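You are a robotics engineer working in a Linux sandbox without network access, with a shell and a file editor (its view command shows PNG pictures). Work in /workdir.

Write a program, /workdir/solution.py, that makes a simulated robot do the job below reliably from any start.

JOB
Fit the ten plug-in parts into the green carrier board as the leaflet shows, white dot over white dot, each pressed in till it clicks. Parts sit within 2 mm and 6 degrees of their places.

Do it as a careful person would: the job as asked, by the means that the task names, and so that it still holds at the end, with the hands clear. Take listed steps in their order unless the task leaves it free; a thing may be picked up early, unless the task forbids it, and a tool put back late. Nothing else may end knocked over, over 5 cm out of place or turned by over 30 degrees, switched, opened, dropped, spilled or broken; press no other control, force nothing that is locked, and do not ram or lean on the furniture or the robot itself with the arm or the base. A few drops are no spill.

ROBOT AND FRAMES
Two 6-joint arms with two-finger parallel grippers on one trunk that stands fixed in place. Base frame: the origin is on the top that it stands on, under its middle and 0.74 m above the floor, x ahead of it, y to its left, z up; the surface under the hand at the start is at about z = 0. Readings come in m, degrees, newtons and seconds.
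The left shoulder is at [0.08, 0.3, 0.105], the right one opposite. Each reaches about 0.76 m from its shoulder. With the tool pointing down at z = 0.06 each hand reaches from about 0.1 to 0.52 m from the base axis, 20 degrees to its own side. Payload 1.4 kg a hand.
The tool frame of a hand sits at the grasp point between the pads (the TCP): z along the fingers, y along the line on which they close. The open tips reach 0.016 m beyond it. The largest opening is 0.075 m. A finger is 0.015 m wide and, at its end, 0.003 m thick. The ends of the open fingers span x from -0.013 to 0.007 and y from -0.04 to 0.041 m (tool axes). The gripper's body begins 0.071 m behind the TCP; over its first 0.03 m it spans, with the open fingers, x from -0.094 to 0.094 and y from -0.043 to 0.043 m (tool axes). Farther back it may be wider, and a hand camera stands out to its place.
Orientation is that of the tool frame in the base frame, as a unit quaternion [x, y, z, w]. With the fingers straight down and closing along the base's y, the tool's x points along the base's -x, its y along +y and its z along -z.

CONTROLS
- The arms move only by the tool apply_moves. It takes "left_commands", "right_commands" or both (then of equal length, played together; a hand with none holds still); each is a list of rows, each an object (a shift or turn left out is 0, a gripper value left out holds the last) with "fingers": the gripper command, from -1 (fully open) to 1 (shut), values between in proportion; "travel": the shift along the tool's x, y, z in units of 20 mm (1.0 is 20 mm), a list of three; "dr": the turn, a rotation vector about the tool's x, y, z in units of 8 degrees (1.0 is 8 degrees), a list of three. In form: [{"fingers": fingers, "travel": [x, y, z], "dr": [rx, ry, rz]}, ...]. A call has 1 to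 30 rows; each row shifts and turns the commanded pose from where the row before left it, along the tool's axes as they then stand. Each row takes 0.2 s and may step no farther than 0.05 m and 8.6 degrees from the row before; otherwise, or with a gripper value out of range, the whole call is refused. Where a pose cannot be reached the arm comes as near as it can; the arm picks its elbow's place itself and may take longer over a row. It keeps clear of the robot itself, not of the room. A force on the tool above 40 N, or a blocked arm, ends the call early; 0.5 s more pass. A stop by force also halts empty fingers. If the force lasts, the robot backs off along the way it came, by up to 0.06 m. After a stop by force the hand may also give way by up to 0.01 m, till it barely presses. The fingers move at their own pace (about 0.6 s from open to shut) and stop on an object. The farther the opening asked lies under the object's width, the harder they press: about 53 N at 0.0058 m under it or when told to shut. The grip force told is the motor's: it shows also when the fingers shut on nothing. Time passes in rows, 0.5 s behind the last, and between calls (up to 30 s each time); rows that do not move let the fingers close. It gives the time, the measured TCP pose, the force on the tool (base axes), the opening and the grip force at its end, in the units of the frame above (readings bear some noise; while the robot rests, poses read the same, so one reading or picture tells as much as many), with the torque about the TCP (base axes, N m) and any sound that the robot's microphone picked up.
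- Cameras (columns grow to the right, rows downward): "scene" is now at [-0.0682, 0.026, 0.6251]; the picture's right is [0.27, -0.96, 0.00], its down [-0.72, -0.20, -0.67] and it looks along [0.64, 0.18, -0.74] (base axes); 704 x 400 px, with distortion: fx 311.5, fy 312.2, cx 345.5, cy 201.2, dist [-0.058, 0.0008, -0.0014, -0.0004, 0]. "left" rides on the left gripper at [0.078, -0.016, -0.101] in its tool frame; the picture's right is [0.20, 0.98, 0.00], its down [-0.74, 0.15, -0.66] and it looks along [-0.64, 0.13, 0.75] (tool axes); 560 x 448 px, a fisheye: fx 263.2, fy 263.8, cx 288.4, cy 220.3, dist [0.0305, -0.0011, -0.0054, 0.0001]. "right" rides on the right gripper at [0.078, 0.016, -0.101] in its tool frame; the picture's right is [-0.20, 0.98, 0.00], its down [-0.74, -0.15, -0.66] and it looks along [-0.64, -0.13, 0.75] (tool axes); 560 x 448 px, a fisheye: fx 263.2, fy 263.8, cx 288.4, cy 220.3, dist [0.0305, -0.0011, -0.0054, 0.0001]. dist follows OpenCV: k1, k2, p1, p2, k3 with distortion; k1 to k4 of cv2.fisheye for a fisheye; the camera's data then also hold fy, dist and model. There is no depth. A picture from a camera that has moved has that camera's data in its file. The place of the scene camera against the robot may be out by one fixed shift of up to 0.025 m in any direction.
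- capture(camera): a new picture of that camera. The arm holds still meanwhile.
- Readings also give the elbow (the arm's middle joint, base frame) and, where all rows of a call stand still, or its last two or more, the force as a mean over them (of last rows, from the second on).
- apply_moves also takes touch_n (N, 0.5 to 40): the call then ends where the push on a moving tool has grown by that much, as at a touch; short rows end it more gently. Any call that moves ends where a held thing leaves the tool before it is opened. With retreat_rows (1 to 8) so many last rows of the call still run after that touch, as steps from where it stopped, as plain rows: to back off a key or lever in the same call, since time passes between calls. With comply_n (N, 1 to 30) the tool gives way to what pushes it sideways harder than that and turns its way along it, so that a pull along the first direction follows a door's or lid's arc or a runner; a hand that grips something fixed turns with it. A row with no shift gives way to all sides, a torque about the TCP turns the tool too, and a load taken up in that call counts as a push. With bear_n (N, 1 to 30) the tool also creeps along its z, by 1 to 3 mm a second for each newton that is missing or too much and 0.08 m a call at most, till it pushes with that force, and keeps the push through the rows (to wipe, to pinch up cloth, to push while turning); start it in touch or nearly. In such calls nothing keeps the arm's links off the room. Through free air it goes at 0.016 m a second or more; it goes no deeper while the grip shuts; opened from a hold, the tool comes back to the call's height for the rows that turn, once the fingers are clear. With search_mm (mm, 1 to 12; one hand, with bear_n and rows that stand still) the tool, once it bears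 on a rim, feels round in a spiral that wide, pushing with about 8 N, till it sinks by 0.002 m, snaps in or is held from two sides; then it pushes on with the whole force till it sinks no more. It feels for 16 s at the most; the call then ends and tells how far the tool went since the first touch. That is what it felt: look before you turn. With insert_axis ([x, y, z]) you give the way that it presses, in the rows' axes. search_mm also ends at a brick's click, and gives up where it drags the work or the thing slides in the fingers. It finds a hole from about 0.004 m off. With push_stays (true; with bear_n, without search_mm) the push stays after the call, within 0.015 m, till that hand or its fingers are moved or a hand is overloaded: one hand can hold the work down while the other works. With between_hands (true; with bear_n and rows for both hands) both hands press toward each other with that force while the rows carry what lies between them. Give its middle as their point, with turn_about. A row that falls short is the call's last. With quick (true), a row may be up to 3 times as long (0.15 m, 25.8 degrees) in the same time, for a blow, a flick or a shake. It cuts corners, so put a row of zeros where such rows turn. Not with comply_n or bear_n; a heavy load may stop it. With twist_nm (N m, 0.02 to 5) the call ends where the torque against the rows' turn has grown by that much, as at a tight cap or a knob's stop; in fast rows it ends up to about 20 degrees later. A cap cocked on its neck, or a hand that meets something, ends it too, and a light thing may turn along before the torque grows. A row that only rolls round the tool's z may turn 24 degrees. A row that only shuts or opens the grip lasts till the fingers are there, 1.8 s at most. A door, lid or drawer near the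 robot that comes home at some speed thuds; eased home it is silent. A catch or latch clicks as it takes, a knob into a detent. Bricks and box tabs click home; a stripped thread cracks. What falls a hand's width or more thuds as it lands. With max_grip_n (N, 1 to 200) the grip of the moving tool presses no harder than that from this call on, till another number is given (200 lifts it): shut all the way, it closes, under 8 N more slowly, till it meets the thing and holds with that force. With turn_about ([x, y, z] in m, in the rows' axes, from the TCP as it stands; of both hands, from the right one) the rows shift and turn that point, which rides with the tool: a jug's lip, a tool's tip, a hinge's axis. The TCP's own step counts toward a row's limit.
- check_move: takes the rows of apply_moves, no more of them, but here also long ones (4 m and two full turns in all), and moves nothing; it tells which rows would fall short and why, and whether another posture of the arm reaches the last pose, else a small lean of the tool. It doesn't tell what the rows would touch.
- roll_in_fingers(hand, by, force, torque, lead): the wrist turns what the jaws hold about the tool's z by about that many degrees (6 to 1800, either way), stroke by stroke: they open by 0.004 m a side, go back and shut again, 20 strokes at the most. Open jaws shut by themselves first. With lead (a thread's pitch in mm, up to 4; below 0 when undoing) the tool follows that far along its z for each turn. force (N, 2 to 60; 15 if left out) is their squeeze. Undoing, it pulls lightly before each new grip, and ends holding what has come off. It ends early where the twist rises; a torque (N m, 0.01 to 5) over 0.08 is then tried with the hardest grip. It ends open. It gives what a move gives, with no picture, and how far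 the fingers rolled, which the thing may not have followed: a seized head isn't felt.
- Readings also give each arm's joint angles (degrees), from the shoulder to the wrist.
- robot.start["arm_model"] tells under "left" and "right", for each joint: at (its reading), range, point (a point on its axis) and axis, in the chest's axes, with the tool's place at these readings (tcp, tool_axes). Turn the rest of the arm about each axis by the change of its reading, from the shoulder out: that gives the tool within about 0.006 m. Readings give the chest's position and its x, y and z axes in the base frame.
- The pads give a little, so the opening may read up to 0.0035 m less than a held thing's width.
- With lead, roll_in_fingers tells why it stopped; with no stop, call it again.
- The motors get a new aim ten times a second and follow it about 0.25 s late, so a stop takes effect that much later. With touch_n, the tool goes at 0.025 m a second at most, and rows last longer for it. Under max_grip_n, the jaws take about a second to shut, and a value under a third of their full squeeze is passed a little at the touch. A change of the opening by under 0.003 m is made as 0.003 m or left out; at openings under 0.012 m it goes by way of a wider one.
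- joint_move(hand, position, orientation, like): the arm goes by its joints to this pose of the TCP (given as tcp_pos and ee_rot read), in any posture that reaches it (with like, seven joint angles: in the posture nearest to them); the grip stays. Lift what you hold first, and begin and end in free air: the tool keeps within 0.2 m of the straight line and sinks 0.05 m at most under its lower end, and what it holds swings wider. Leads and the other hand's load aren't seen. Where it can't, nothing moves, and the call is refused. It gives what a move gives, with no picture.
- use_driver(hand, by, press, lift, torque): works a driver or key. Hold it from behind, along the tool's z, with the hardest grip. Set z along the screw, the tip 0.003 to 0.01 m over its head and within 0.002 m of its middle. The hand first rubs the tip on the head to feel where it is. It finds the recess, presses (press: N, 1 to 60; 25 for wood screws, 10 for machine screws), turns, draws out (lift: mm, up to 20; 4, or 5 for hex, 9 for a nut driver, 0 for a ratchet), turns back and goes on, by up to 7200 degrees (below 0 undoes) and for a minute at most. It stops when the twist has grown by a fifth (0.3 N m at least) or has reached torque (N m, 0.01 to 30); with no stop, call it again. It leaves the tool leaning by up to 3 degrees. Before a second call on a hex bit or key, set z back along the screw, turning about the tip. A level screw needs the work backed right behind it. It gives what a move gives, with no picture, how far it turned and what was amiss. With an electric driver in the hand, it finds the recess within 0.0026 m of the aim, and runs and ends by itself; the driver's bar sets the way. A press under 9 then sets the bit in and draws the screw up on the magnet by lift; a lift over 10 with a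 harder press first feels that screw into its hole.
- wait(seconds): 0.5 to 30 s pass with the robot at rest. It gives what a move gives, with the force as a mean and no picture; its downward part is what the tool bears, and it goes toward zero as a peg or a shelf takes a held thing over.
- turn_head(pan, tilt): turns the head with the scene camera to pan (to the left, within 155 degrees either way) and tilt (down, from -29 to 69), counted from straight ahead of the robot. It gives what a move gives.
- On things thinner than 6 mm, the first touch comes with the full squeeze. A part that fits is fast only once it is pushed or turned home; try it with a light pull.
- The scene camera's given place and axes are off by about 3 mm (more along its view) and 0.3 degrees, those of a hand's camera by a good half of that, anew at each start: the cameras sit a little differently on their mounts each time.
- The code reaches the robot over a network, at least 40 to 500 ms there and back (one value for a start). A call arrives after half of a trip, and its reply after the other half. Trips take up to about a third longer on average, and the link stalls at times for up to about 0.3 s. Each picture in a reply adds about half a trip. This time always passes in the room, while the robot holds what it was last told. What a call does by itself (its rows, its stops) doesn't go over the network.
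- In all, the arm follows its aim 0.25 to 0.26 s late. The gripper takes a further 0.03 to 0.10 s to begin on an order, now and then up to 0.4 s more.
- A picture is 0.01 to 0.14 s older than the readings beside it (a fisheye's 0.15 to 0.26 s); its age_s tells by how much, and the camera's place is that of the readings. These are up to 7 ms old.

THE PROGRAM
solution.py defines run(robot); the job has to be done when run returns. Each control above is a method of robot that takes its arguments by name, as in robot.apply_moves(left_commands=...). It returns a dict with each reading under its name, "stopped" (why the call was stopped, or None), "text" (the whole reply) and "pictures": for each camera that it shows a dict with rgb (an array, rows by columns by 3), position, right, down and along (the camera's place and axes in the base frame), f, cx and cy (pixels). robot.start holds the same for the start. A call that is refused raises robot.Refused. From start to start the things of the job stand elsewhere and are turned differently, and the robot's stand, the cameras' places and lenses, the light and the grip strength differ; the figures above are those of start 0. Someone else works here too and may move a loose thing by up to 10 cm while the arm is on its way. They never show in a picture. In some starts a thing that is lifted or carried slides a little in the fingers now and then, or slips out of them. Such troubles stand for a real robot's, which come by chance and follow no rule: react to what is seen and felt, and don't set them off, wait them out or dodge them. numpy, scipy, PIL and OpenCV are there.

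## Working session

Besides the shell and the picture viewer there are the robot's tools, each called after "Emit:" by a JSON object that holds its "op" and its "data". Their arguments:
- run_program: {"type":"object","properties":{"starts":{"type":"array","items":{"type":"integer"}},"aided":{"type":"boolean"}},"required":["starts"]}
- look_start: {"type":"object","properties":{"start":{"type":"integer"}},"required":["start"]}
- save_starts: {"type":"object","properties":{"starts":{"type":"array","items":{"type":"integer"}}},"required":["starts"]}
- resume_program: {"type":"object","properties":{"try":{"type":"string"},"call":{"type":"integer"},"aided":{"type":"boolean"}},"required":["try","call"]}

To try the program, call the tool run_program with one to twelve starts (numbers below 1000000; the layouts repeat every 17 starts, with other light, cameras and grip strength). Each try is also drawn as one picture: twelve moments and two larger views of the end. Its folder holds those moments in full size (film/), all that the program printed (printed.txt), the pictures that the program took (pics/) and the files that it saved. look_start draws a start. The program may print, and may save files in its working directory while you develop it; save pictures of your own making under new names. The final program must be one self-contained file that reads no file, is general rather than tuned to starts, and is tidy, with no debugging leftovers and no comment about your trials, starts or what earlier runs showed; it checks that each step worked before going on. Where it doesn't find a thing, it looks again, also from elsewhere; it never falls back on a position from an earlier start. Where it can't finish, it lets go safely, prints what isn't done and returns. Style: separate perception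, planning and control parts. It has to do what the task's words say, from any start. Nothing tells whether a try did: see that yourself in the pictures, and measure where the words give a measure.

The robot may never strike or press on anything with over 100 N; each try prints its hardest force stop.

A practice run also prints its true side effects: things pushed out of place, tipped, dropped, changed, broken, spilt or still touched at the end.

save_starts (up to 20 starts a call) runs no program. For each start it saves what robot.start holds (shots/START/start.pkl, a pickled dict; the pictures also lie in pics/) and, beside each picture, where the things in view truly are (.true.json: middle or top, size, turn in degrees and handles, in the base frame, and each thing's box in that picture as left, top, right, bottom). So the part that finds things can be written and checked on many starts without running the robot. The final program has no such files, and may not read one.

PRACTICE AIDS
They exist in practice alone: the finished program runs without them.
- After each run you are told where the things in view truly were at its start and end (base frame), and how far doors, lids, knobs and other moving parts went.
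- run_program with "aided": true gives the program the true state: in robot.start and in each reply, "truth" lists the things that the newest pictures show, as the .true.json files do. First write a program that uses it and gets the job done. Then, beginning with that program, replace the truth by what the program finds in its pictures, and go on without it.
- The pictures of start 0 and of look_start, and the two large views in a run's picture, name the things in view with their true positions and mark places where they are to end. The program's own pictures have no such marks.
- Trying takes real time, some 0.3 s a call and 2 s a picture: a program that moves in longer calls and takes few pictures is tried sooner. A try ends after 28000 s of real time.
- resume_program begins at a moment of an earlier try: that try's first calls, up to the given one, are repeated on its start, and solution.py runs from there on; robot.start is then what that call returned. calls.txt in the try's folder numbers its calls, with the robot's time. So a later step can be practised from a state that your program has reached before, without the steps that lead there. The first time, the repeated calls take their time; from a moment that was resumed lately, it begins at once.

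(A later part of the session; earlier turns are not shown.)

```bash
cd /workdir; cat src/b_things.py src/c_render.py
```

```text
# Colours of a material's upward and sideways faces, as multiples of the table's colour.
MATERIALS = {
    "green": ((0.22, 0.62, 0.42), (0.15, 0.40, 0.28)),
    "grey": ((0.62, 0.70, 0.95), (0.40, 0.45, 0.60)),
    "white": ((1.20, 1.33, 1.65), (0.75, 0.82, 0.98)),
    "print": ((0.75, 1.00, 1.10), (0.75, 1.00, 1.10)),
    "lining": ((0.50, 0.55, 0.65), (0.50, 0.55, 0.65)),
    "dark": ((0.15, 0.17, 0.20), (0.13, 0.14, 0.16)),
    "black": ((0.25, 0.28, 0.36), (0.15, 0.17, 0.21)),
    "red": ((0.92, 0.25, 0.30), (0.60, 0.15, 0.18)),
    "blue": ((0.32, 0.62, 1.35), (0.12, 0.25, 0.65)),
    "navy": ((0.18, 0.40, 1.10), (0.10, 0.22, 0.60)),
    "purple": ((0.65, 0.32, 1.10), (0.40, 0.18, 0.70)),
    "yellow": ((1.15, 1.05, 0.20), (0.75, 0.65, 0.10)),
    "orange": ((1.25, 0.72, 0.25), (0.85, 0.45, 0.14)),
    "teal": ((0.25, 0.95, 1.00), (0.12, 0.55, 0.55)),
    "metal": ((0.90, 1.00, 1.25), (0.65, 0.70, 0.82)),
    "copper": ((0.70, 0.35, 0.18), (0.55, 0.26, 0.12)),
    "finger": ((0.30, 0.33, 0.42), (0.27, 0.30, 0.38)),
}

BOARD_HEIGHT = 0.018      # top of the green board over the table
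SOCKET_HEIGHT = 5.7
SOCKET_WALL = 2.2

# Plug-in modules: length and width. Each has a long header at -x, a short one and the dot at +x.
MODULES = {"driver": (28, 24), "regulator": (34, 22), "processor": (56, 26), "sensor": (22, 18), "radio": (38, 20)}

# The board's places in the order of the leaflet: part, middle, field colour, label width.
# The board's x runs to the right along its rows, its y from the buzzer's row to the drivers'.
Place = namedtuple("Place", "kind at colour label")
PLACES = [Place(*place) for place in (
    ("driver", (-71.8, 44.8), "red", 24), ("driver", (-25.8, 44.8), "red", 24), ("driver", (20.1, 44.8), "red", 24),
    ("regulator", (69.0, 44.8), "blue", 31),
    ("processor", (-57.9, -1.0), "black", 32),
    ("sensor", (8.15, -1.0), "purple", 20.5),
    ("radio", (64.1, -1.0), "yellow", 16),
    ("relay", (-58.0, -44.95), "orange", 17), ("fuse", (0.1, -44.95), "teal", 13), ("buzzer", (58.1, -44.95), "black", 21))]


def seat_on_board(place):
    return shift(*np.multiply(PLACES[place].at, MM), 0)


@lru_cache(None)
def board_model():
    model = Model()
    model.add("plate", "grey", (0, 0), (237, 170.5), (-BOARD_HEIGHT / MM, -11))
    model.add("board", "green", (0, 0), (203.7, 141), (-1.6, 0))

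    def socket(name, at, size, floor):
        model.add(name, "white", at, np.add(size, SOCKET_WALL * (1 + np.ndim(size))), (0, SOCKET_HEIGHT))
        model.hollow(name, "lining", floor, at, size, 0.3)

    for index, (kind, (x, y), colour, label) in enumerate(PLACES):
        if kind in MODULES:
            length, width = MODULES[kind]
            field, end = (length + 8.8, width + 8.8), length / 2 - 2.5
            socket((index, "long"), (x - end, y), (5.3, width + 0.25), "dark")
            socket((index, "short"), (x + end, y + 3), (5.3, width - 5.75), "dark")
            model.add((index, "dot"), "white", (x + end, y - width / 2 + 1.27), 2.43, (0, 0.1))
        else:
            field, size = {"relay": ((29, 23), (20.2, 14.2)), "fuse": ((29, 18), (20.2, 9.2)),
                           "buzzer": ((27, 27), 9.3)}[kind]
            socket(index, (x, y), size, colour)
        model.add("outline", "white", (x, y), np.add(field, 1), (0, 0.03))
        model.add(index, colour, (x, y), field, (0, 0.06))
        model.add("label", "print", (x, y - field[1] / 2 - 3.4), (label, 3.7), (0, 0.03))
    return model.done()


# ---- The parts. Each has its origin under the middle of its plug, and the board's axes once it is seated.

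HEADER_HEIGHT, PCB_TOP = 7.2, 8.8
PLUGS = {"relay": (24, 18, 25), "fuse": (22, 10, 20), "buzzer": (18, 18, 17)}
PCB_COLOURS = {"driver": "red", "regulator": "navy", "processor": "black", "sensor": "purple", "radio": "yellow"}

# What stands on each module: material, middle, size or radius, height over the PCB.
COMPONENTS = {
    "driver": [("metal", (0, 0), (15.1, 15.1), 1.6)] + [("metal", (3.4 * i, 0), (1.55, 15.1), 11.8) for i in range(-2, 3)],
    "regulator": [("black", (-4.7, 0.5), (11.2, 11.2), 7.7), ("metal", (5.9, 4.8), 3.7, 10.7),
                  ("metal", (5.9, -4.7), 3.7, 10.7)],
    "processor": [("metal", (-2.4, 0.2), (22.2, 17.7), 3.2), ("metal", (16.4, -9), (8, 6.5), 3.7),
                  ("black", (16, 4.4), (7.3, 6.4), 1.2)],
    "sensor": [("white", (0, 0), (9.5, 13.6), 8.8)],
    "radio": [("metal", (-3.9, 0.5), (14, 14.8), 3), ("copper", (9.8, 1.8), 2.5, 11)],
}


@lru_cache(None)
def part_model(kind):
    model = Model()
    if kind == "buzzer":
        return model.add("body", "black", (0, 0), 9, (0, 17)).add("hole", "metal", (0, 0), 1.4, (17, 17.1)).done()
    if kind in PLUGS:
        length, width, height = PLUGS[kind]
        plug, body, size = ("black", "orange", (19.7, 13.8)) if kind == "relay" else ("teal", "teal", (19.8, 8.6))
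        return model.add("plug", plug, (0, 0), size, (0, 7)).add("body", body, (0, 0), (length, width), (7, height)).done()
    length, width = MODULES[kind]
    model.add("long", "black", (2.5 - length / 2, 0), (5, width - 0.4), (0, HEADER_HEIGHT))
    model.add("short", "black", (length / 2 - 2.5, 3), (5, width - 6.4), (0, HEADER_HEIGHT))
    model.add("pcb", PCB_COLOURS[kind], (0, 0), (length, width), (HEADER_HEIGHT, PCB_TOP))
    model.add("dot", "white", (length / 2 - 3, 3 - width / 2), 2.5, (PCB_TOP, PCB_TOP + 0.15))
    for index, (material, at, size, height) in enumerate(COMPONENTS[kind]):
        model.add(index if kind != "driver" else index > 0, material, at, size, (PCB_TOP, PCB_TOP + height))
    if kind == "sensor":
        top = PCB_TOP + COMPONENTS[kind][0][3]
        model.add("arrow", "dark", (0, -1.8), (2, 6), (top, top + 0.1))
        model.add_hull("arrow", "dark", [(x, y, z) for x, y in ((-3.3, 0.5), (3.3, 0.5), (0, 5.5)) for z in (top, top + 0.1)])
    return model.done()


# How many ways round a part fits its socket.
SYMMETRY = {**dict.fromkeys(MODULES, 1), "relay": 2, "fuse": 2, "buzzer": 12}

# Grips from above: the direction of closing, width, height of the fingertips, whether they leave the socket free.
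TOP_GRIPS = {
    "driver": [(0, 15.1, 11.5, True), (90, 15.1, 11.5, True)],
    "sensor": [(0, 9.5, 10.8, True), (90, 13.6, 10.8, True)],
    "regulator": [(0, 34, 3.5, False), (90, 22, 4.5, True)],
    "processor": [(0, 56, 3.5, False), (90, 26, 4, True)],
    "radio": [(0, 38, 3.5, False), (90, 20, 4, True)],
    "relay": [(0, 24, 13, True), (90, 18, 13, True)],
    "fuse": [(0, 22, 10, True), (90, 10, 10, True)],
    "buzzer": [(angle, 18, 9, True) for angle in range(0, 180, 30)],
}

# Grips for a part that lies: the axis of closing, width, where the pads go.
SIDE_GRIPS = {
    **{kind: [(X, length, (0, 1, 5.5)), (Y, width, (0, 0, 7))] for kind, (length, width) in MODULES.items()},
    "relay": [(X, 24, (0, 0, 15)), (Y, 18, (0, 0, 15)), (Z, 25, (0, 0, 12.5))],
    "fuse": [(X, 22, (0, 0, 13)), (Y, 10, (0, 0, 13)), (Z, 20, (0, 0, 10))],
    "buzzer": [(X, 18, (0, 0, 8.5)), (Y, 18, (0, 0, 8.5)), (Z, 17, (0, 0, 8.5))],
}


@lru_cache(None)
def resting_faces(kind):
    """The poses of a part that stands, lies on a side, stands on an end or is upside down, over the origin."""
    model, faces = part_model(kind), []
    for turn in [np.eye(4), *spin(X, rad([90, -90])), *spin(Y, rad([90, -90])), spin(X, np.pi)]:
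        middle, corners = carry(turn, model.middle), carry(turn, model.outline)
        faces.append(shift(-middle[X], -middle[Y], -corners[:, Z].min()) @ turn)
    return faces


# ---- The gripper, in the tool's frame. A finger's sections: z, back, inner and outer front, inner and outer face.

FINGER_SECTIONS = [(15.7, -4.5, 5.0, 7.1, 0.17, 2.15), (-11.3, -31.9, 12.4, 6.3, 0.7, 7.6), (-50, -56, 20.5, 7, 4.6, 24)]
FINGER_ROOT = [(-26, -42, 14, 6, 3, 13), (-48, -60, 20, 11, 3, 27), (-75, -70, 22, 20, 2, 27)]


def add_fingers(model, sections, opening):
    rings = [[(back, inner, z), (back, outer, z), (front, inner, z), (corner, outer, z)]
             for z, back, front, corner, inner, outer in sections]
    for side in (-1, 1):
        for upper, lower in zip(rings, rings[1:]):
            model.add_hull(side, "finger", (np.array(upper + lower) + (0, opening / 2, 0)) * (1, side, 1))
    return model


@lru_cache(64)
def finger_model(opening):
    return add_fingers(Model(), FINGER_SECTIONS, opening).done()


@lru_cache(64)
def gripper_bulk(opening):
    """A generous shape round the gripper behind its fingertips."""
    model = add_fingers(Model(), FINGER_ROOT, opening)
    return model.add("body", "finger", (-36, 0), (116, 100), (-200, -63)).done()
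# =============================================================================
# PERCEPTION: pictures, drawing the models, fitting them
# =============================================================================

FISHEYE_EDGE = rad(59)    # beyond this angle a hand's picture goes dark
LENS_BLUR = 1.0           # pixels
PIXELS_PER_SAMPLE = 12    # neighbouring pixels that together tell as much as one free sample


class Picture:
    """One camera picture with its lens model."""

    _ray_tables = {}

    def __init__(self, data):
        self.rgb = np.asarray(data["rgb"], np.float32) / 255
        self.focal = np.array([data["f"], data.get("fy", data["f"])])
        self.centre = np.array([data["cx"], data["cy"]])
        self.dist = np.asarray(data.get("dist", np.zeros(5)), float)
        self.fisheye = data.get("model") == "fisheye"
        u, _, v = np.linalg.svd(np.array([data["right"], data["down"], data["along"]]).T)
        self.given = frame(u @ v, data["position"])
        self.size = self.rgb.shape[1], self.rgb.shape[0]
        self.valid = np.ones(self.rgb.shape[:2], bool)
        if self.fisheye:
            self.valid = self.ray_table(1)[..., 2] > np.cos(FISHEYE_EDGE)

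    def project(self, points):
        """Pixels of points that are given in the camera's frame."""
        k = self.dist
        if self.fisheye:
            radius = np.hypot(points[..., 0], points[..., 1]) + 1e-12
            angle = np.minimum(np.arctan2(radius, points[..., 2]), 1.6)
            gain = angle * np.polyval([k[3], k[2], k[1], k[0], 1], angle ** 2) / radius
            flat = points[..., :2] * gain[..., None]
        else:
            flat = np.clip(points[..., :2] / np.maximum(points[..., 2:], 1e-3), -1.6, 1.6)
            flat = flat + self._distortion(flat)
        return flat * self.focal + self.centre

    def _distortion(self, flat):
        k, x, y = self.dist, flat[..., 0], flat[..., 1]
        r2 = x * x + y * y
        radial = r2 * (k[0] + r2 * (k[1] + r2 * k[4]))
        return np.stack([x * radial + 2 * k[2] * x * y + k[3] * (r2 + 2 * x * x),
                         y * radial + 2 * k[3] * x * y + k[2] * (r2 + 2 * y * y)], -1)

    def rays(self, pixels):
        """Unit rays through pixels, in the camera's frame."""
        k, seen = self.dist, (np.asarray(pixels, float) - self.centre) / self.focal
        if self.fisheye:
            angle = radius = norm(seen, axis=-1, keepdims=True) + 1e-12
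            for _ in range(5):
                angle = radius / np.polyval([k[3], k[2], k[1], k[0], 1], angle ** 2)
            return np.concatenate([seen * np.sin(angle) / radius, np.cos(angle)], -1)
        flat = seen
        for _ in range(8):
            flat = seen - self._distortion(flat)
        ray = np.concatenate([flat, np.ones_like(flat[..., :1])], -1)
        return ray / norm(ray, axis=-1, keepdims=True)

    def ray_table(self, fine):
        """Rays for the whole picture, fine x fine of them to a pixel."""
        key = (fine, self.size, *self.focal, *self.centre, *self.dist)
        if key not in self._ray_tables:
            axes = [(np.arange(n * fine) + 0.5) / fine - 0.5 for n in self.size]
            rows = [self.rays(np.stack([axes[0], np.full_like(axes[0], y)], -1)) for y in axes[1]]
            self._ray_tables[key] = np.array(rows, np.float32)
        return self._ray_tables[key]

    def window(self, points, margin):
        """The pixel box (left, top, right, bottom) round some points."""
        pixels = self.project(points)
        low = np.clip(np.floor(pixels.min(0)) - margin, 0, self.size)
        high = np.clip(np.ceil(pixels.max(0)) + margin + 1, 0, self.size)
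        return tuple(int(v) for v in (*low, *high))

    def pixel_jacobian(self, points):
        step = 1e-5
        return np.stack([self.project(points + step * axis) - self.project(points - step * axis)
                         for axis in np.eye(3)], -1) / (2 * step)


def blur(image, sigma):
    return cv2.GaussianBlur(image, (0, 0), sigma, borderType=cv2.BORDER_REPLICATE) if sigma else image


def grow(mask, pixels):
    kernel = cv2.getStructuringElement(cv2.MORPH_ELLIPSE, (2 * pixels + 1,) * 2)
    return cv2.dilate(mask.astype(np.uint8), kernel) > 0


def sample(image, pixels):
    pixels = pixels.astype(np.float32)
    return cv2.remap(image, pixels[:, :1], pixels[:, 1:], cv2.INTER_LINEAR,
                     borderMode=cv2.BORDER_REPLICATE)[:, 0]


def extreme(values, rows, pick, better):
    """Per pixel, the least or greatest of some planes' values, and that plane."""
    best, plane = values[rows[0]], np.full(values.shape[1:], rows[0], np.int16)
    for row in rows[1:]:
        plane[better(values[row], best)] = row
        best = pick(best, values[row])
    return best, plane


def cut(planes, camera, rays):
    """Inverse distances at which rays enter and leave a convex body, with the planes met."""
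    slack = planes[:, 3] - planes[:, :3] @ camera[:3, 3]
    slack[np.abs(slack) < 1e-7] = 1e-7
    slopes = (planes[:, :3] @ camera[:3, :3] / slack[:, None]).astype(np.float32)
    values = (slopes @ rays.reshape(-1, 3).T).reshape(len(planes), *rays.shape[:2])
    front, back = np.flatnonzero(slack < 0), np.flatnonzero(slack > 0)
    if not len(front):
        nothing = np.zeros(rays.shape[:2], np.float32)
        return nothing, nothing.astype(np.int16), nothing, values
    enter, plane = extreme(values, front, np.minimum, np.less)
    leave = np.maximum(values[back].max(0), 0) if len(back) else np.zeros_like(enter)
    return enter, plane, leave, (values, back)


class Drawing:
    """Models ray-cast into a window of a picture: which face each ray meets, and how near."""

    def __init__(self, picture, items, window, fine=2):
        self.picture, self.window, self.fine = picture, window, fine
        left, top, right, bottom = window
        self.pixels = np.s_[top:bottom, left:right]
        rays = picture.ray_table(fine)[top * fine:bottom * fine, left * fine:right * fine]
        self.face = np.zeros(rays.shape[:2], np.int16)
        self.nearness = np.zeros(rays.shape[:2], np.float32)
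        self.owner = np.concatenate([[-1]] + [np.full(len(m.colours), i) for i, (m, _) in enumerate(items)])
        self.expected = np.vstack([[1, 1, 1]] + [model.colours for model, _ in items]).astype(np.float32)
        first = 1
        for model, pose in items:
            self._draw(model, pose, rays, first)
            first += len(model.colours)

    def _draw(self, model, pose, rays, first):
        camera = inv(pose)
        probes = self.picture.project(carry(pose, model.probes)) - self.window[:2]
        limit = rays.shape[1], rays.shape[0]
        low, high = probes.min(1), probes.max(1)
        margin = 1.5 + 0.02 * (high - low).max(1, keepdims=True)
        low = np.clip((low - margin) * self.fine, 0, limit).astype(int)
        high = np.clip((high + margin + 1) * self.fine, 0, limit).astype(int)
        for solid, (x0, y0), (x1, y1) in zip(model.solids, low, high):
            if x1 <= x0 or y1 <= y0:
                continue
            area = np.s_[y0:y1, x0:x1]
            enter, plane, leave, _ = cut(solid.planes, camera, rays[area])
            hit, face = enter > leave, solid.faces[plane]
            if solid.hollow is not None and hit.any():
                mouth, _, wall, (values, back) = cut(solid.hollow.planes, camera, rays[area])
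                inside = (mouth >= enter) & (wall < enter)
                plane = extreme(values, back, np.maximum, np.greater)[1]
                enter = np.where(inside, wall, enter)
                face = np.where(inside, solid.hollow.faces[plane], face)
            hit &= enter > self.nearness[area]
            np.copyto(self.nearness[area], enter, where=hit)
            np.copyto(self.face[area], face + np.int16(first), where=hit)

    def shrink(self, image):
        left, top, right, bottom = self.window
        return cv2.resize(image, (right - left, bottom - top), interpolation=cv2.INTER_AREA)

    def paint(self, colours, sigma):
        return blur(self.shrink(np.take(colours, self.face, axis=0)), sigma)

    def cover(self, item):
        """The share of each pixel that shows one of the items."""
        return self.shrink(np.take((self.owner == item).astype(np.float32), self.face))

    def shares(self):
        """A sparse matrix: the share of each pixel that each face covers."""
        height, width = (n // self.fine for n in self.face.shape)
        faces = self.face.reshape(height, self.fine, width, self.fine).transpose(0, 2, 1, 3).ravel()
        count = self.fine ** 2
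        return sparse.csr_matrix((np.full(len(faces), 1 / count, np.float32), faces.astype(np.int32),
                                  np.arange(0, len(faces) + 1, count)), (height * width, len(self.owner)))

    def seen_colours(self, usable, start, trust):
        """The colour of each face as the picture shows it; small faces stay near their start colour."""
        shares, image = self.shares(), self.picture.rgb[self.pixels]
        weight = usable.astype(np.float32)
        area = (shares.T @ weight.ravel())[:, None]
        colours = start.copy()
        for _ in range(4):
            drawn = blur((shares @ colours).reshape(image.shape), LENS_BLUR)
            error = blur((image - drawn) * weight[..., None], LENS_BLUR)
            colours += (shares.T @ error.reshape(-1, 3) + trust * (start - colours)) / (area + trust)
        return np.clip(colours, 0, 1)

    def nearest_surface(self, reach):
        """For each pixel, the distance to the nearest surface within reach, and the item it belongs to."""
        middle = np.s_[self.fine // 2::self.fine, self.fine // 2::self.fine]
        nearness, owner = self.nearness[middle], self.owner[self.face[middle]]
        kernel = cv2.getStructuringElement(cv2.MORPH_ELLIPSE, (2 * reach + 1,) * 2)
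        best, whose = np.zeros_like(nearness), np.full(owner.shape, -1)
        for item in np.unique(owner[owner >= 0]):
            near = cv2.dilate(np.where(owner == item, nearness, 0).astype(np.float32), kernel)
            whose[near > best] = item
            best = np.maximum(best, near)
        return 1 / np.maximum(best, 1e-3), whose


def band_pass(image, usable, sigma):
    """An image smoothed by sigma and freed from slow changes of light."""
    weight = usable.astype(np.float32)[..., None].repeat(3, -1)
    smooth = [blur(image * weight, s) / (blur(weight, s) + 1e-4) for s in (sigma, 2.5 + 2 * sigma)]
    return smooth[0] - 0.85 * smooth[1]


class Match:
    """A drawing set against the picture, to pull one of its items into place."""

    def __init__(self, drawing, item, pose, colours, usable, sigma, most=5000):
        picture = self.picture = drawing.picture
        self.corner = np.array(drawing.window[:2])
        self.seen = band_pass(picture.rgb[drawing.pixels], usable, sigma)
        self.drawn = band_pass(drawing.paint(colours, LENS_BLUR), usable, sigma)
        slope = np.stack([cv2.Scharr(self.drawn, cv2.CV_32F, *d) / 32 for d in ((1, 0), (0, 1))], -1)
        reach = int(round(1.5 + sigma))
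        distance, whose = drawing.nearest_surface(reach)
        strength = np.sqrt((slope ** 2).sum((2, 3))) * ((whose == item) & ~grow(~usable, reach - 1))
        rows, cols = np.nonzero(strength > max(0.06 * strength.max(), 1e-3))
        keep = np.s_[::len(rows) // most + 1]
        rows, cols = self.at = rows[keep], cols[keep]
        self.count = len(rows)
        points = picture.ray_table(1)[drawing.pixels][rows, cols] * distance[rows, cols, None]
        self.points = carry(inv(pose), points)
        self.template = self.drawn[rows, cols]
        along = slope[rows, cols] @ (picture.pixel_jacobian(points.astype(float)) @ pose[:3, :3])
        self.jacobian = np.concatenate([along, np.cross(self.points[:, None], along)], -1)

    def residual(self, pose):
        return sample(self.seen, self.picture.project(carry(pose, self.points)) - self.corner) - self.template

    def normal_equations(self, pose):
        """The information matrix and the pull on the item's twist."""
        error = self.residual(pose)
        size = (error ** 2).sum(1)
        scale = max(np.median(size), 1e-4)
        weight = 1 / (scale + size / 3) / PIXELS_PER_SAMPLE
        weighted = (self.jacobian * weight[:, None, None]).reshape(-1, 6)
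        return weighted.T @ self.jacobian.reshape(-1, 6), -weighted.T @ error.ravel()

    def agreement(self, pose):
        """The correlation of drawn and seen, 1 at best."""
        drawn = self.template - self.template.mean(0)
        seen = self.residual(pose) + self.template
        seen -= seen.mean(0)
        return float((drawn * seen).sum() / (norm(drawn) * norm(seen) + 1e-9))
```

```bash
cd /workdir; cat src/d_views.py src/d_z_finding.py
```

```text
Fit = namedtuple("Fit", "pose agreement information")
NO_FIT = Fit(None, 0.0, None)


def belief(pose, axes, shifts_mm, turns_deg):
    """The information matrix for a pose's twist, from its spreads along and about some axes."""
    turn = np.kron(np.eye(2), axes[:3, :3].T @ pose[:3, :3])
    return turn.T @ np.diag(np.r_[np.multiply(shifts_mm, MM), rad(turns_deg)] ** -2.0) @ turn


class View:
    """A picture with the place of its camera, the pixels that may be used and what is known to stand in it."""

    def __init__(self, picture, camera, usable, props=()):
        self.picture, self.camera, self.usable, self.props = picture, camera, usable, list(props)
        self._grounds = {}
        self.light = self._table_colour()

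    def _meet(self, rays, height):
        rays = rays @ self.camera[:3, :3].T
        return place_of(self.camera) + rays * (height - self.camera[Z, 3]) / np.minimum(rays[..., Z:], -1e-3)

    def point_at(self, pixel, height):
        return self._meet(self.picture.rays(pixel), height)

    def ground(self, height=0.0, step=1):
        """For each pixel, the point of a level plane that it shows."""
        if (height, step) not in self._grounds:
            self._grounds[height, step] = self._meet(self.picture.ray_table(1)[::step, ::step], height)
        return self._grounds[height, step]

    def _table_colour(self):
        """The commonest light, warm colour in the work area."""
        chosen = self.usable[::3, ::3] & in_work_area(self.ground(step=3))
        colours = self.picture.rgb[::3, ::3][chosen if chosen.sum() > 200 else self.usable[::3, ::3]]
        warmth = np.log((colours[:, :2] + 0.02) / (colours[:, 1:] + 0.02))
        warm = (np.abs(warmth - (0.12, 0.22)) < (0.17, 0.16)).all(1) & (colours[:, 1] > 0.2)
        return np.median(colours[warm] if warm.sum() > 50 else colours, 0)

    @cached_property
    def contrast(self):
        """For each pixel, its colour as a multiple of the table's colour round about."""
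        smooth, table = blur(self.picture.rgb, 0.7) + 0.02, self.light + 0.02
        for tint, darkest, sigma in ((0.16, 0.35, 6), (0.1, 0.7, 3)):
            weight = (table_like(smooth / table, tint, darkest) & self.usable).astype(np.float32)
            weight = cv2.erode(weight, np.ones((3, 3)))[::4, ::4, None].repeat(3, -1)
            known = blur(smooth[::4, ::4] * weight, sigma) + 1e-3 * (self.light + 0.02)
            table = cv2.resize(known / (blur(weight, sigma) + 1e-3), self.picture.size)
        return smooth / table

    @cached_property
    def bare(self):
        """Which pixels show the bare table."""
        return table_like(self.contrast, 0.13, 0.55) & self.usable

    def pixels(self, points):
        return self.picture.project(carry(inv(self.camera), points))

    def sees(self, points):
        """Which of the points fall on usable pixels."""
        local = carry(inv(self.camera), points)
        pixels = np.round(self.picture.project(local)).astype(int)
        inside = (local[..., 2] > 0.01) & ((pixels >= 0) & (pixels < self.picture.size)).all(-1)
        pixels[~inside] = 0
        return inside & self.usable[pixels[..., 1], pixels[..., 0]]

    def shows_bare(self, point, hidden):
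        """Whether the table is plainly empty where a thing should be."""
        if not self.sees(point[None])[0] or norm(point - place_of(self.camera)) > 2.2 * self.camera[Z, 3]:
            return False
        col, row = self.pixels(point).round().astype(int)
        return (self.bare & ~hidden)[max(row - 2, 0):row + 3, max(col - 2, 0):col + 3].all()

    def draw(self, model, pose, others=(), fine=2, margin=12):
        """A drawing of the model, with all else that is known, in a window round it; None if it is out of sight."""
        back = inv(self.camera)
        window = self.picture.window(carry(back @ pose, model.outline), margin)
        if min(window[2] - window[0], window[3] - window[1]) < margin + 4:
            return None
        items = [(m, back @ p) for m, p in [(model, pose), *others, *self.props]]
        return Drawing(self.picture, items, window, fine)

    def fit(self, model, pose, prior, sigmas, others=(), riders=()):
        """Pulls a model onto the picture, coarse to fine. The prior holds it to where it began; riders move with it."""
        anchor, back = pose, inv(self.camera)
        for sigma in sigmas:
            company = [*others, *((rider, pose @ place) for rider, place in riders)]
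            drawing = self.draw(model, pose, company, fine=1 if sigma > 2.2 else 2 if sigma > 0.8 else 3)
            if drawing is None:
                return NO_FIT
            usable, colours = self.usable[drawing.pixels], drawing.expected * self.light
            if sigma < 2:
                colours = drawing.seen_colours(usable, colours, 3)
            match = Match(drawing, 0, back @ pose, colours, usable, sigma)
            if match.count < 20:
                return NO_FIT
            for _ in range(12):
                information, pull = match.normal_equations(back @ pose)
                step = np.linalg.solve(information + prior, pull - prior @ twist_between(anchor, pose))
                pose = nudge(pose, step)
                if norm(step[:3]) < 0.02 * MM:
                    break
        return Fit(pose, match.agreement(back @ pose), information)


def table_like(contrast, tint, darkest):
    logs = np.log(contrast)
    return ((np.hypot(logs[..., 0] - logs[..., 1], logs[..., 2] - logs[..., 1]) < tint)
            & (contrast[..., 1] > darkest) & (contrast[..., 1] < 1.6))


def in_work_area(points):
    return (points[..., 0] > -0.02) & (points[..., 0] < 0.62) & (np.abs(points[..., 1]) < 0.7)


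def hand_view(data, arm, joints, opening):
    picture, tool, opening = Picture(data), arm.true_pose(joints), round(max(opening, 0) / MM, 1)
    bulk = Drawing(picture, [(gripper_bulk(round(opening)), inv(arm.mount))], (0, 0, *picture.size), 1)
    return View(picture, tool @ arm.mount, picture.valid & ~grow(bulk.cover(0) > 0, 3), [(finger_model(opening), tool)])


def fit_fingers(view, others):
    """Where the camera sits on the gripper, going by the fingers in its picture."""
    (model, tool), = view.props
    fit = View(view.picture, view.camera, view.usable).fit(
        model, tool, belief(tool, tool, [2] * 3, [0.03] * 3), (3, 2, 1.2, 0.8), others)
    return NO_FIT if fit.pose is None else fit._replace(pose=inv(fit.pose) @ view.camera)


def fit_board(view, guess, doubt, others=(), riders=()):
    """The board in a hand's view, if it lies within doubt (m) of the guess."""
    model, loose = board_model(), belief(guess, guess, [30] * 3, [6] * 3)
    if doubt > 0.004:
        steps = np.arange(-int(doubt / 0.014), int(doubt / 0.014) + 1) * 0.014
        best = NO_FIT
        for x, y in sorted(itertools.product(steps, steps), key=norm):
            best = max(best, view.fit(model, shift(x, y, 0) @ guess, loose, (9, 6, 4, 2.5), others, riders), key=agreement_of)
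            if best.agreement > 0.75:
                break
        guess = best.pose
    fit = NO_FIT if guess is None else view.fit(model, guess, loose, (2.5, 1.5, 1), others, riders)
    return fit if fit.agreement > 0.72 else NO_FIT


def fit_held(view, model, tool, held, others=()):
    """A held part's pose in the tool's frame; it is sought farther off if it isn't where it was."""
    def attempt(guess, spread):
        prior = belief(tool @ guess, tool, [1.5 * spread, 0.3, 1.5 * spread], [0.7, 2 * spread, 0.7])
        return view.fit(model, tool @ guess, prior, (3, 2, 1.2, 0.7), others)

    best = attempt(held, 1)
    if best.agreement < 0.8 or gap_between(best.pose, tool @ held)[0] > 0.0025:
        for x, z, pitch in itertools.product((0, -0.005, 0.005), (0, 0.004), rad([0, -15, 15])):
            slip = spin(Y, pitch, (x, 0, TIP + z)) @ shift(0, 0, -TIP)
            best = max(best, attempt(slip @ held, 3), key=agreement_of)
            if best.agreement > 0.87:
                break
    return best._replace(pose=inv(tool) @ best.pose) if best.agreement > 0.65 else NO_FIT


def agreement_of(fit):
    return fit.agreement


class Calibration:
    """Finds the board's place and the arms' joint errors together, from the hands' views of the board."""

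    def __init__(self, arms, board):
        self.arms, self.first_board, self.board = arms, board, board
        self.sightings = {arm: [] for arm in arms}
        self.state = np.zeros(3 + 12 * len(arms))
        self.spread = np.r_[0.02, 0.02, rad(0.5), np.tile(np.r_[rad([2.5] * 6), [1.0 * MM] * 3, rad([0.15] * 3)], len(arms))]

    def add(self, arm, joints, board_in_camera):
        self.sightings[arm].append((joints, inv(board_in_camera)))
        self.solve()

    def solve(self):
        self.state = least_squares(self._errors, self.state, x_scale=self.spread, loss="soft_l1", max_nfev=10).x
        self._errors(self.state)

    def _errors(self, state):
        self.board = nudge(self.first_board, np.r_[state[:2], 0, 0, 0, state[2]])
        errors = [state / self.spread]
        for arm, values in zip(self.arms, state[3:].reshape(-1, 12)):
            arm.joint_errors, arm.tool_error = values[:6], nudge(np.eye(4), values[6:])
            if self.sightings[arm]:
                joints, cameras = map(np.array, zip(*self.sightings[arm]))
                twists = twist_between(arm.true_pose(joints), self.board @ cameras @ inv(arm.mount))
                errors.append((twists / np.r_[[0.7 * MM] * 3, [rad(0.2)] * 3]).ravel())
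        return np.concatenate(errors)
# =============================================================================
# PERCEPTION: finding the board, the leaflet and the parts
# =============================================================================

Sighting = namedtuple("Sighting", "kind pose score")
LEAFLET_WIDTH, LEAFLET_LEAN = 0.42, rad(27)


def find_board(view):
    """The board in a scene view, wherever and however it lies."""
    tint, ground = view.picture.rgb / view.light, view.ground(BOARD_HEIGHT)
    green = (tint[..., 1] > 1.6 * tint[..., 0]) & (tint[..., 1] > 1.2 * tint[..., 2]) & in_work_area(ground) & view.usable
    count, labels, stats, _ = cv2.connectedComponentsWithStats(grow(green, 2).astype(np.uint8))
    best = NO_FIT
    for label in 1 + np.argsort(-stats[1:, cv2.CC_STAT_AREA])[:3]:
        middle, size, angle = cv2.minAreaRect(ground[green & (labels == label)][:, :2].astype(np.float32))
        if not 0.1 < max(size) < 0.3:
            continue
        turns = sorted(rad(angle + np.arange(0, 360, 90)), key=np.sin)
        for turn, (x, y) in itertools.product(turns, sorted(itertools.product((0, -0.015, 0.015), repeat=2), key=norm)):
            guess = spin(Z, turn, (middle[0] + x, middle[1] + y, BOARD_HEIGHT))
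            fit = view.fit(board_model(), guess, belief(guess, guess, [30, 30, 15], [0.5, 0.5, 8]), (4, 3, 2, 1, 0.6))
            best = max(best, fit, key=agreement_of)
            if best.agreement > 0.75:
                return best
    return best if best.agreement > 0.6 else NO_FIT


def find_leaflet(views):
    """The leaflet's frame, at the middle of its lower edge, where paper meets table; None if it isn't seen."""
    cell, best, best_score = 0.004, None, 0.4
    ahead, across = np.meshgrid(np.arange(0.25, 0.66, cell), np.arange(-0.8, 0.8, cell), indexing="ij")
    papers = []
    for view in views:
        tint = (blur(view.picture.rgb, 0.7) + 0.02) / (view.light + 0.02)
        papers.append(np.clip(np.log(tint[..., 2] / tint[..., 0]) / 0.14, 0, 1) * (tint[..., 1] > 0.6))
    for yaw in rad(np.arange(-30, 31, 1.5)):
        points = carry(spin(Z, yaw), np.stack([ahead, across, 0 * ahead], -1))
        seen = [view.sees(points).astype(np.float32) for view in views]
        paper = sum(s * cv2.remap(p, view.pixels(points).astype(np.float32), None, cv2.INTER_LINEAR)
                    for view, p, s in zip(views, papers, seen))

        def strip(width, rows, cols=0):
            mean = [cv2.blur(image, (round(width / cell), 3)) for image in (paper, sum(seen))]
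            return np.roll((mean[0] + 0.05) / (mean[1] + 0.1), (-rows, -round(cols / cell)), (0, 1))

        beyond = LEAFLET_WIDTH / 2 + 0.02
        score = strip(LEAFLET_WIDTH, 2) - strip(LEAFLET_WIDTH, -2) - 0.15 * (strip(0.03, 2, beyond) + strip(0.03, 2, -beyond))
        score[~in_work_area(points)] = 0
        at = np.unravel_index(score[3:-3].argmax(), score[3:-3].shape)
        if score[3:-3][at] > best_score:
            best, best_score = spin(Z, yaw, points[3:-3][at]) @ spin(Y, LEAFLET_LEAN), score[3:-3][at]
    return best


def outline_mask(view, blocks=(), rods=()):
    """The pixels that some blocks and rods cover."""
    mask, back = np.zeros(view.usable.shape, np.uint8), inv(view.camera)
    cube = np.array([p for p in itertools.product((-1, -0.5, 0, 0.5, 1), repeat=3) if 1 in np.abs(p)])
    for pose, half in blocks:
        points = carry(back, np.maximum(carry(pose, cube * half), (-np.inf, -np.inf, 0)))
        points = points[points[:, Z] > 0.25 * norm(points, axis=1)]
        if len(points) > 2:
            cv2.fillConvexPoly(mask, cv2.convexHull(view.picture.project(points).round().astype(np.int32)), 1)
    for a, b, radius in rods:
        for point in carry(back, span(a, b, 0.015)):
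            if point[Z] > max(0.4 * norm(point), 0.12):
                size = view.picture.focal[0] * radius / (norm(point) if view.picture.fisheye else point[Z])
                cv2.circle(mask, tuple(int(v) for v in view.picture.project(point)), int(size), 1, -1)
    return mask > 0


class Blob:
    """A patch that isn't table, to be explained by one of the parts."""

    SLIDE = 8

    def __init__(self, view, mask, open_ground):
        self.view, self.mask = view, mask
        self.middle = view.ground(0.01)[mask].mean(0)
        self.pixel_size = norm(self.middle - place_of(view.camera)) / view.picture.focal[0]
        self.whole = open_ground[grow(mask, 2)].mean() > 0.97
        self._open = np.pad(open_ground.astype(np.float32), self.SLIDE)
        seen = (np.sqrt(view.contrast) - 1) * (grow(mask, 3) & open_ground)[..., None]
        self._seen = np.pad(seen.astype(np.float32), ((self.SLIDE,) * 2,) * 2 + ((0, 0),))
        self._energy = (seen ** 2).sum()

    def explain(self, kind, pose, slide=True):
        """The share of the patch's contrast that a part explains, slid to where it does so best."""
        model, view = part_model(kind), self.view
        window = view.picture.window(carry(inv(view.camera) @ pose, model.outline), 3)
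        left, top, right, bottom = window
        if min(right - left, bottom - top) < 4:
            return Sighting(kind, pose, -1.0)
        drawing = Drawing(view.picture, [(model, inv(view.camera) @ pose)], window, 1 + (self.pixel_size > 1.2 * MM or not slide))
        drawn = np.sqrt(drawing.paint(drawing.expected, 1.2)) - 1
        area = np.s_[top:bottom + 2 * self.SLIDE, left:right + 2 * self.SLIDE]
        gain = (2 * cv2.matchTemplate(self._seen[area], drawn, cv2.TM_CCORR)
                - cv2.matchTemplate(self._open[area], (drawn ** 2).sum(-1), cv2.TM_CCORR))
        row, col = np.unravel_index(gain.argmax(), gain.shape) if slide else (self.SLIDE, self.SLIDE)
        middle = carry(pose, model.middle)
        moved = view.point_at(view.pixels(middle) + (col - self.SLIDE, row - self.SLIDE), middle[Z])
        return Sighting(kind, shift(*(moved - middle)) @ pose, gain[row, col] / self._energy)

    def sightings(self, kind, face, yaws):
        return sorted((self.explain(kind, spin(Z, yaw, (*self.middle[:2], 0)) @ face) for yaw in yaws), key=lambda s: -s.score)

    def recognise(self, kinds, tumbled=False):
        """The likeliest parts and poses, best first."""
        ways = [(kind, face) for kind in kinds for face in resting_faces(kind)[:6 if tumbled else 1 + (kind in PLUGS)]]
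        ways.sort(key=lambda way: -self.sightings(*way, rad(np.arange(0, 360, 51.5)))[0].score)
        found = [s for way in ways[:3] for s in self.sightings(*way, rad(np.arange(0, 360, 15)))]
        return sorted(found, key=lambda s: -s.score)

    def pinpoint(self, sightings, others):
        """The best of some sightings once each has been fitted closely."""
        rivals, results = [], []
        for sighting in sightings:
            if sighting.score > sightings[0].score - 0.2 and all(differ(sighting, rival) for rival in rivals):
                rivals.append(sighting)
        for kind, pose, _ in rivals[:5]:
            prior = belief(pose, np.eye(4), [10, 10, 2], [0.7, 0.7, 10])
            fit = self.view.fit(part_model(kind), pose, prior, (3, 2, 1.2, 0.7), others)
            if fit.pose is not None:
                results.append(Sighting(kind, fit.pose, (fit.agreement + self.explain(kind, fit.pose, slide=False).score) / 2))
        self.results = sorted(results, key=lambda s: -s.score)  # DEBUG
        return max(results, key=lambda s: s.score, default=sightings[0]._replace(score=0.0))


def differ(a, b):
    """Whether two sightings would look unlike each other."""
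    alike = a.pose @ spin(Z, np.linspace(0, 2 * np.pi, SYMMETRY[a.kind], endpoint=False))
    return a.kind != b.kind or norm(twist_between(alike, b.pose)[:, 3:], axis=1).min() > rad(35)


def find_blobs(view, hidden):
    """The patches of a part's size on the table, outside the hidden pixels."""
    ground, camera = view.ground(0.01), place_of(view.camera)
    open_ground = view.usable & ~hidden & in_work_area(ground) & (norm(ground - camera, axis=-1) < 2.2 * camera[Z])
    count, labels, stats, centres = cv2.connectedComponentsWithStats((open_ground & ~view.bare).astype(np.uint8))
    blobs = []
    for label in range(1, count):
        pixel_size = norm(view.point_at(centres[label], 0.01) - place_of(view.camera)) / view.picture.focal[0]
        area, extent = stats[label, cv2.CC_STAT_AREA] * pixel_size ** 2, stats[label, 2:4].max() * pixel_size
        if area > 90 * MM ** 2 and extent < 0.11 and view.bare[grow(labels == label, 2) & (labels != label)].mean() > 0.4:
            blobs.append(Blob(view, labels == label, open_ground))
    return blobs
```

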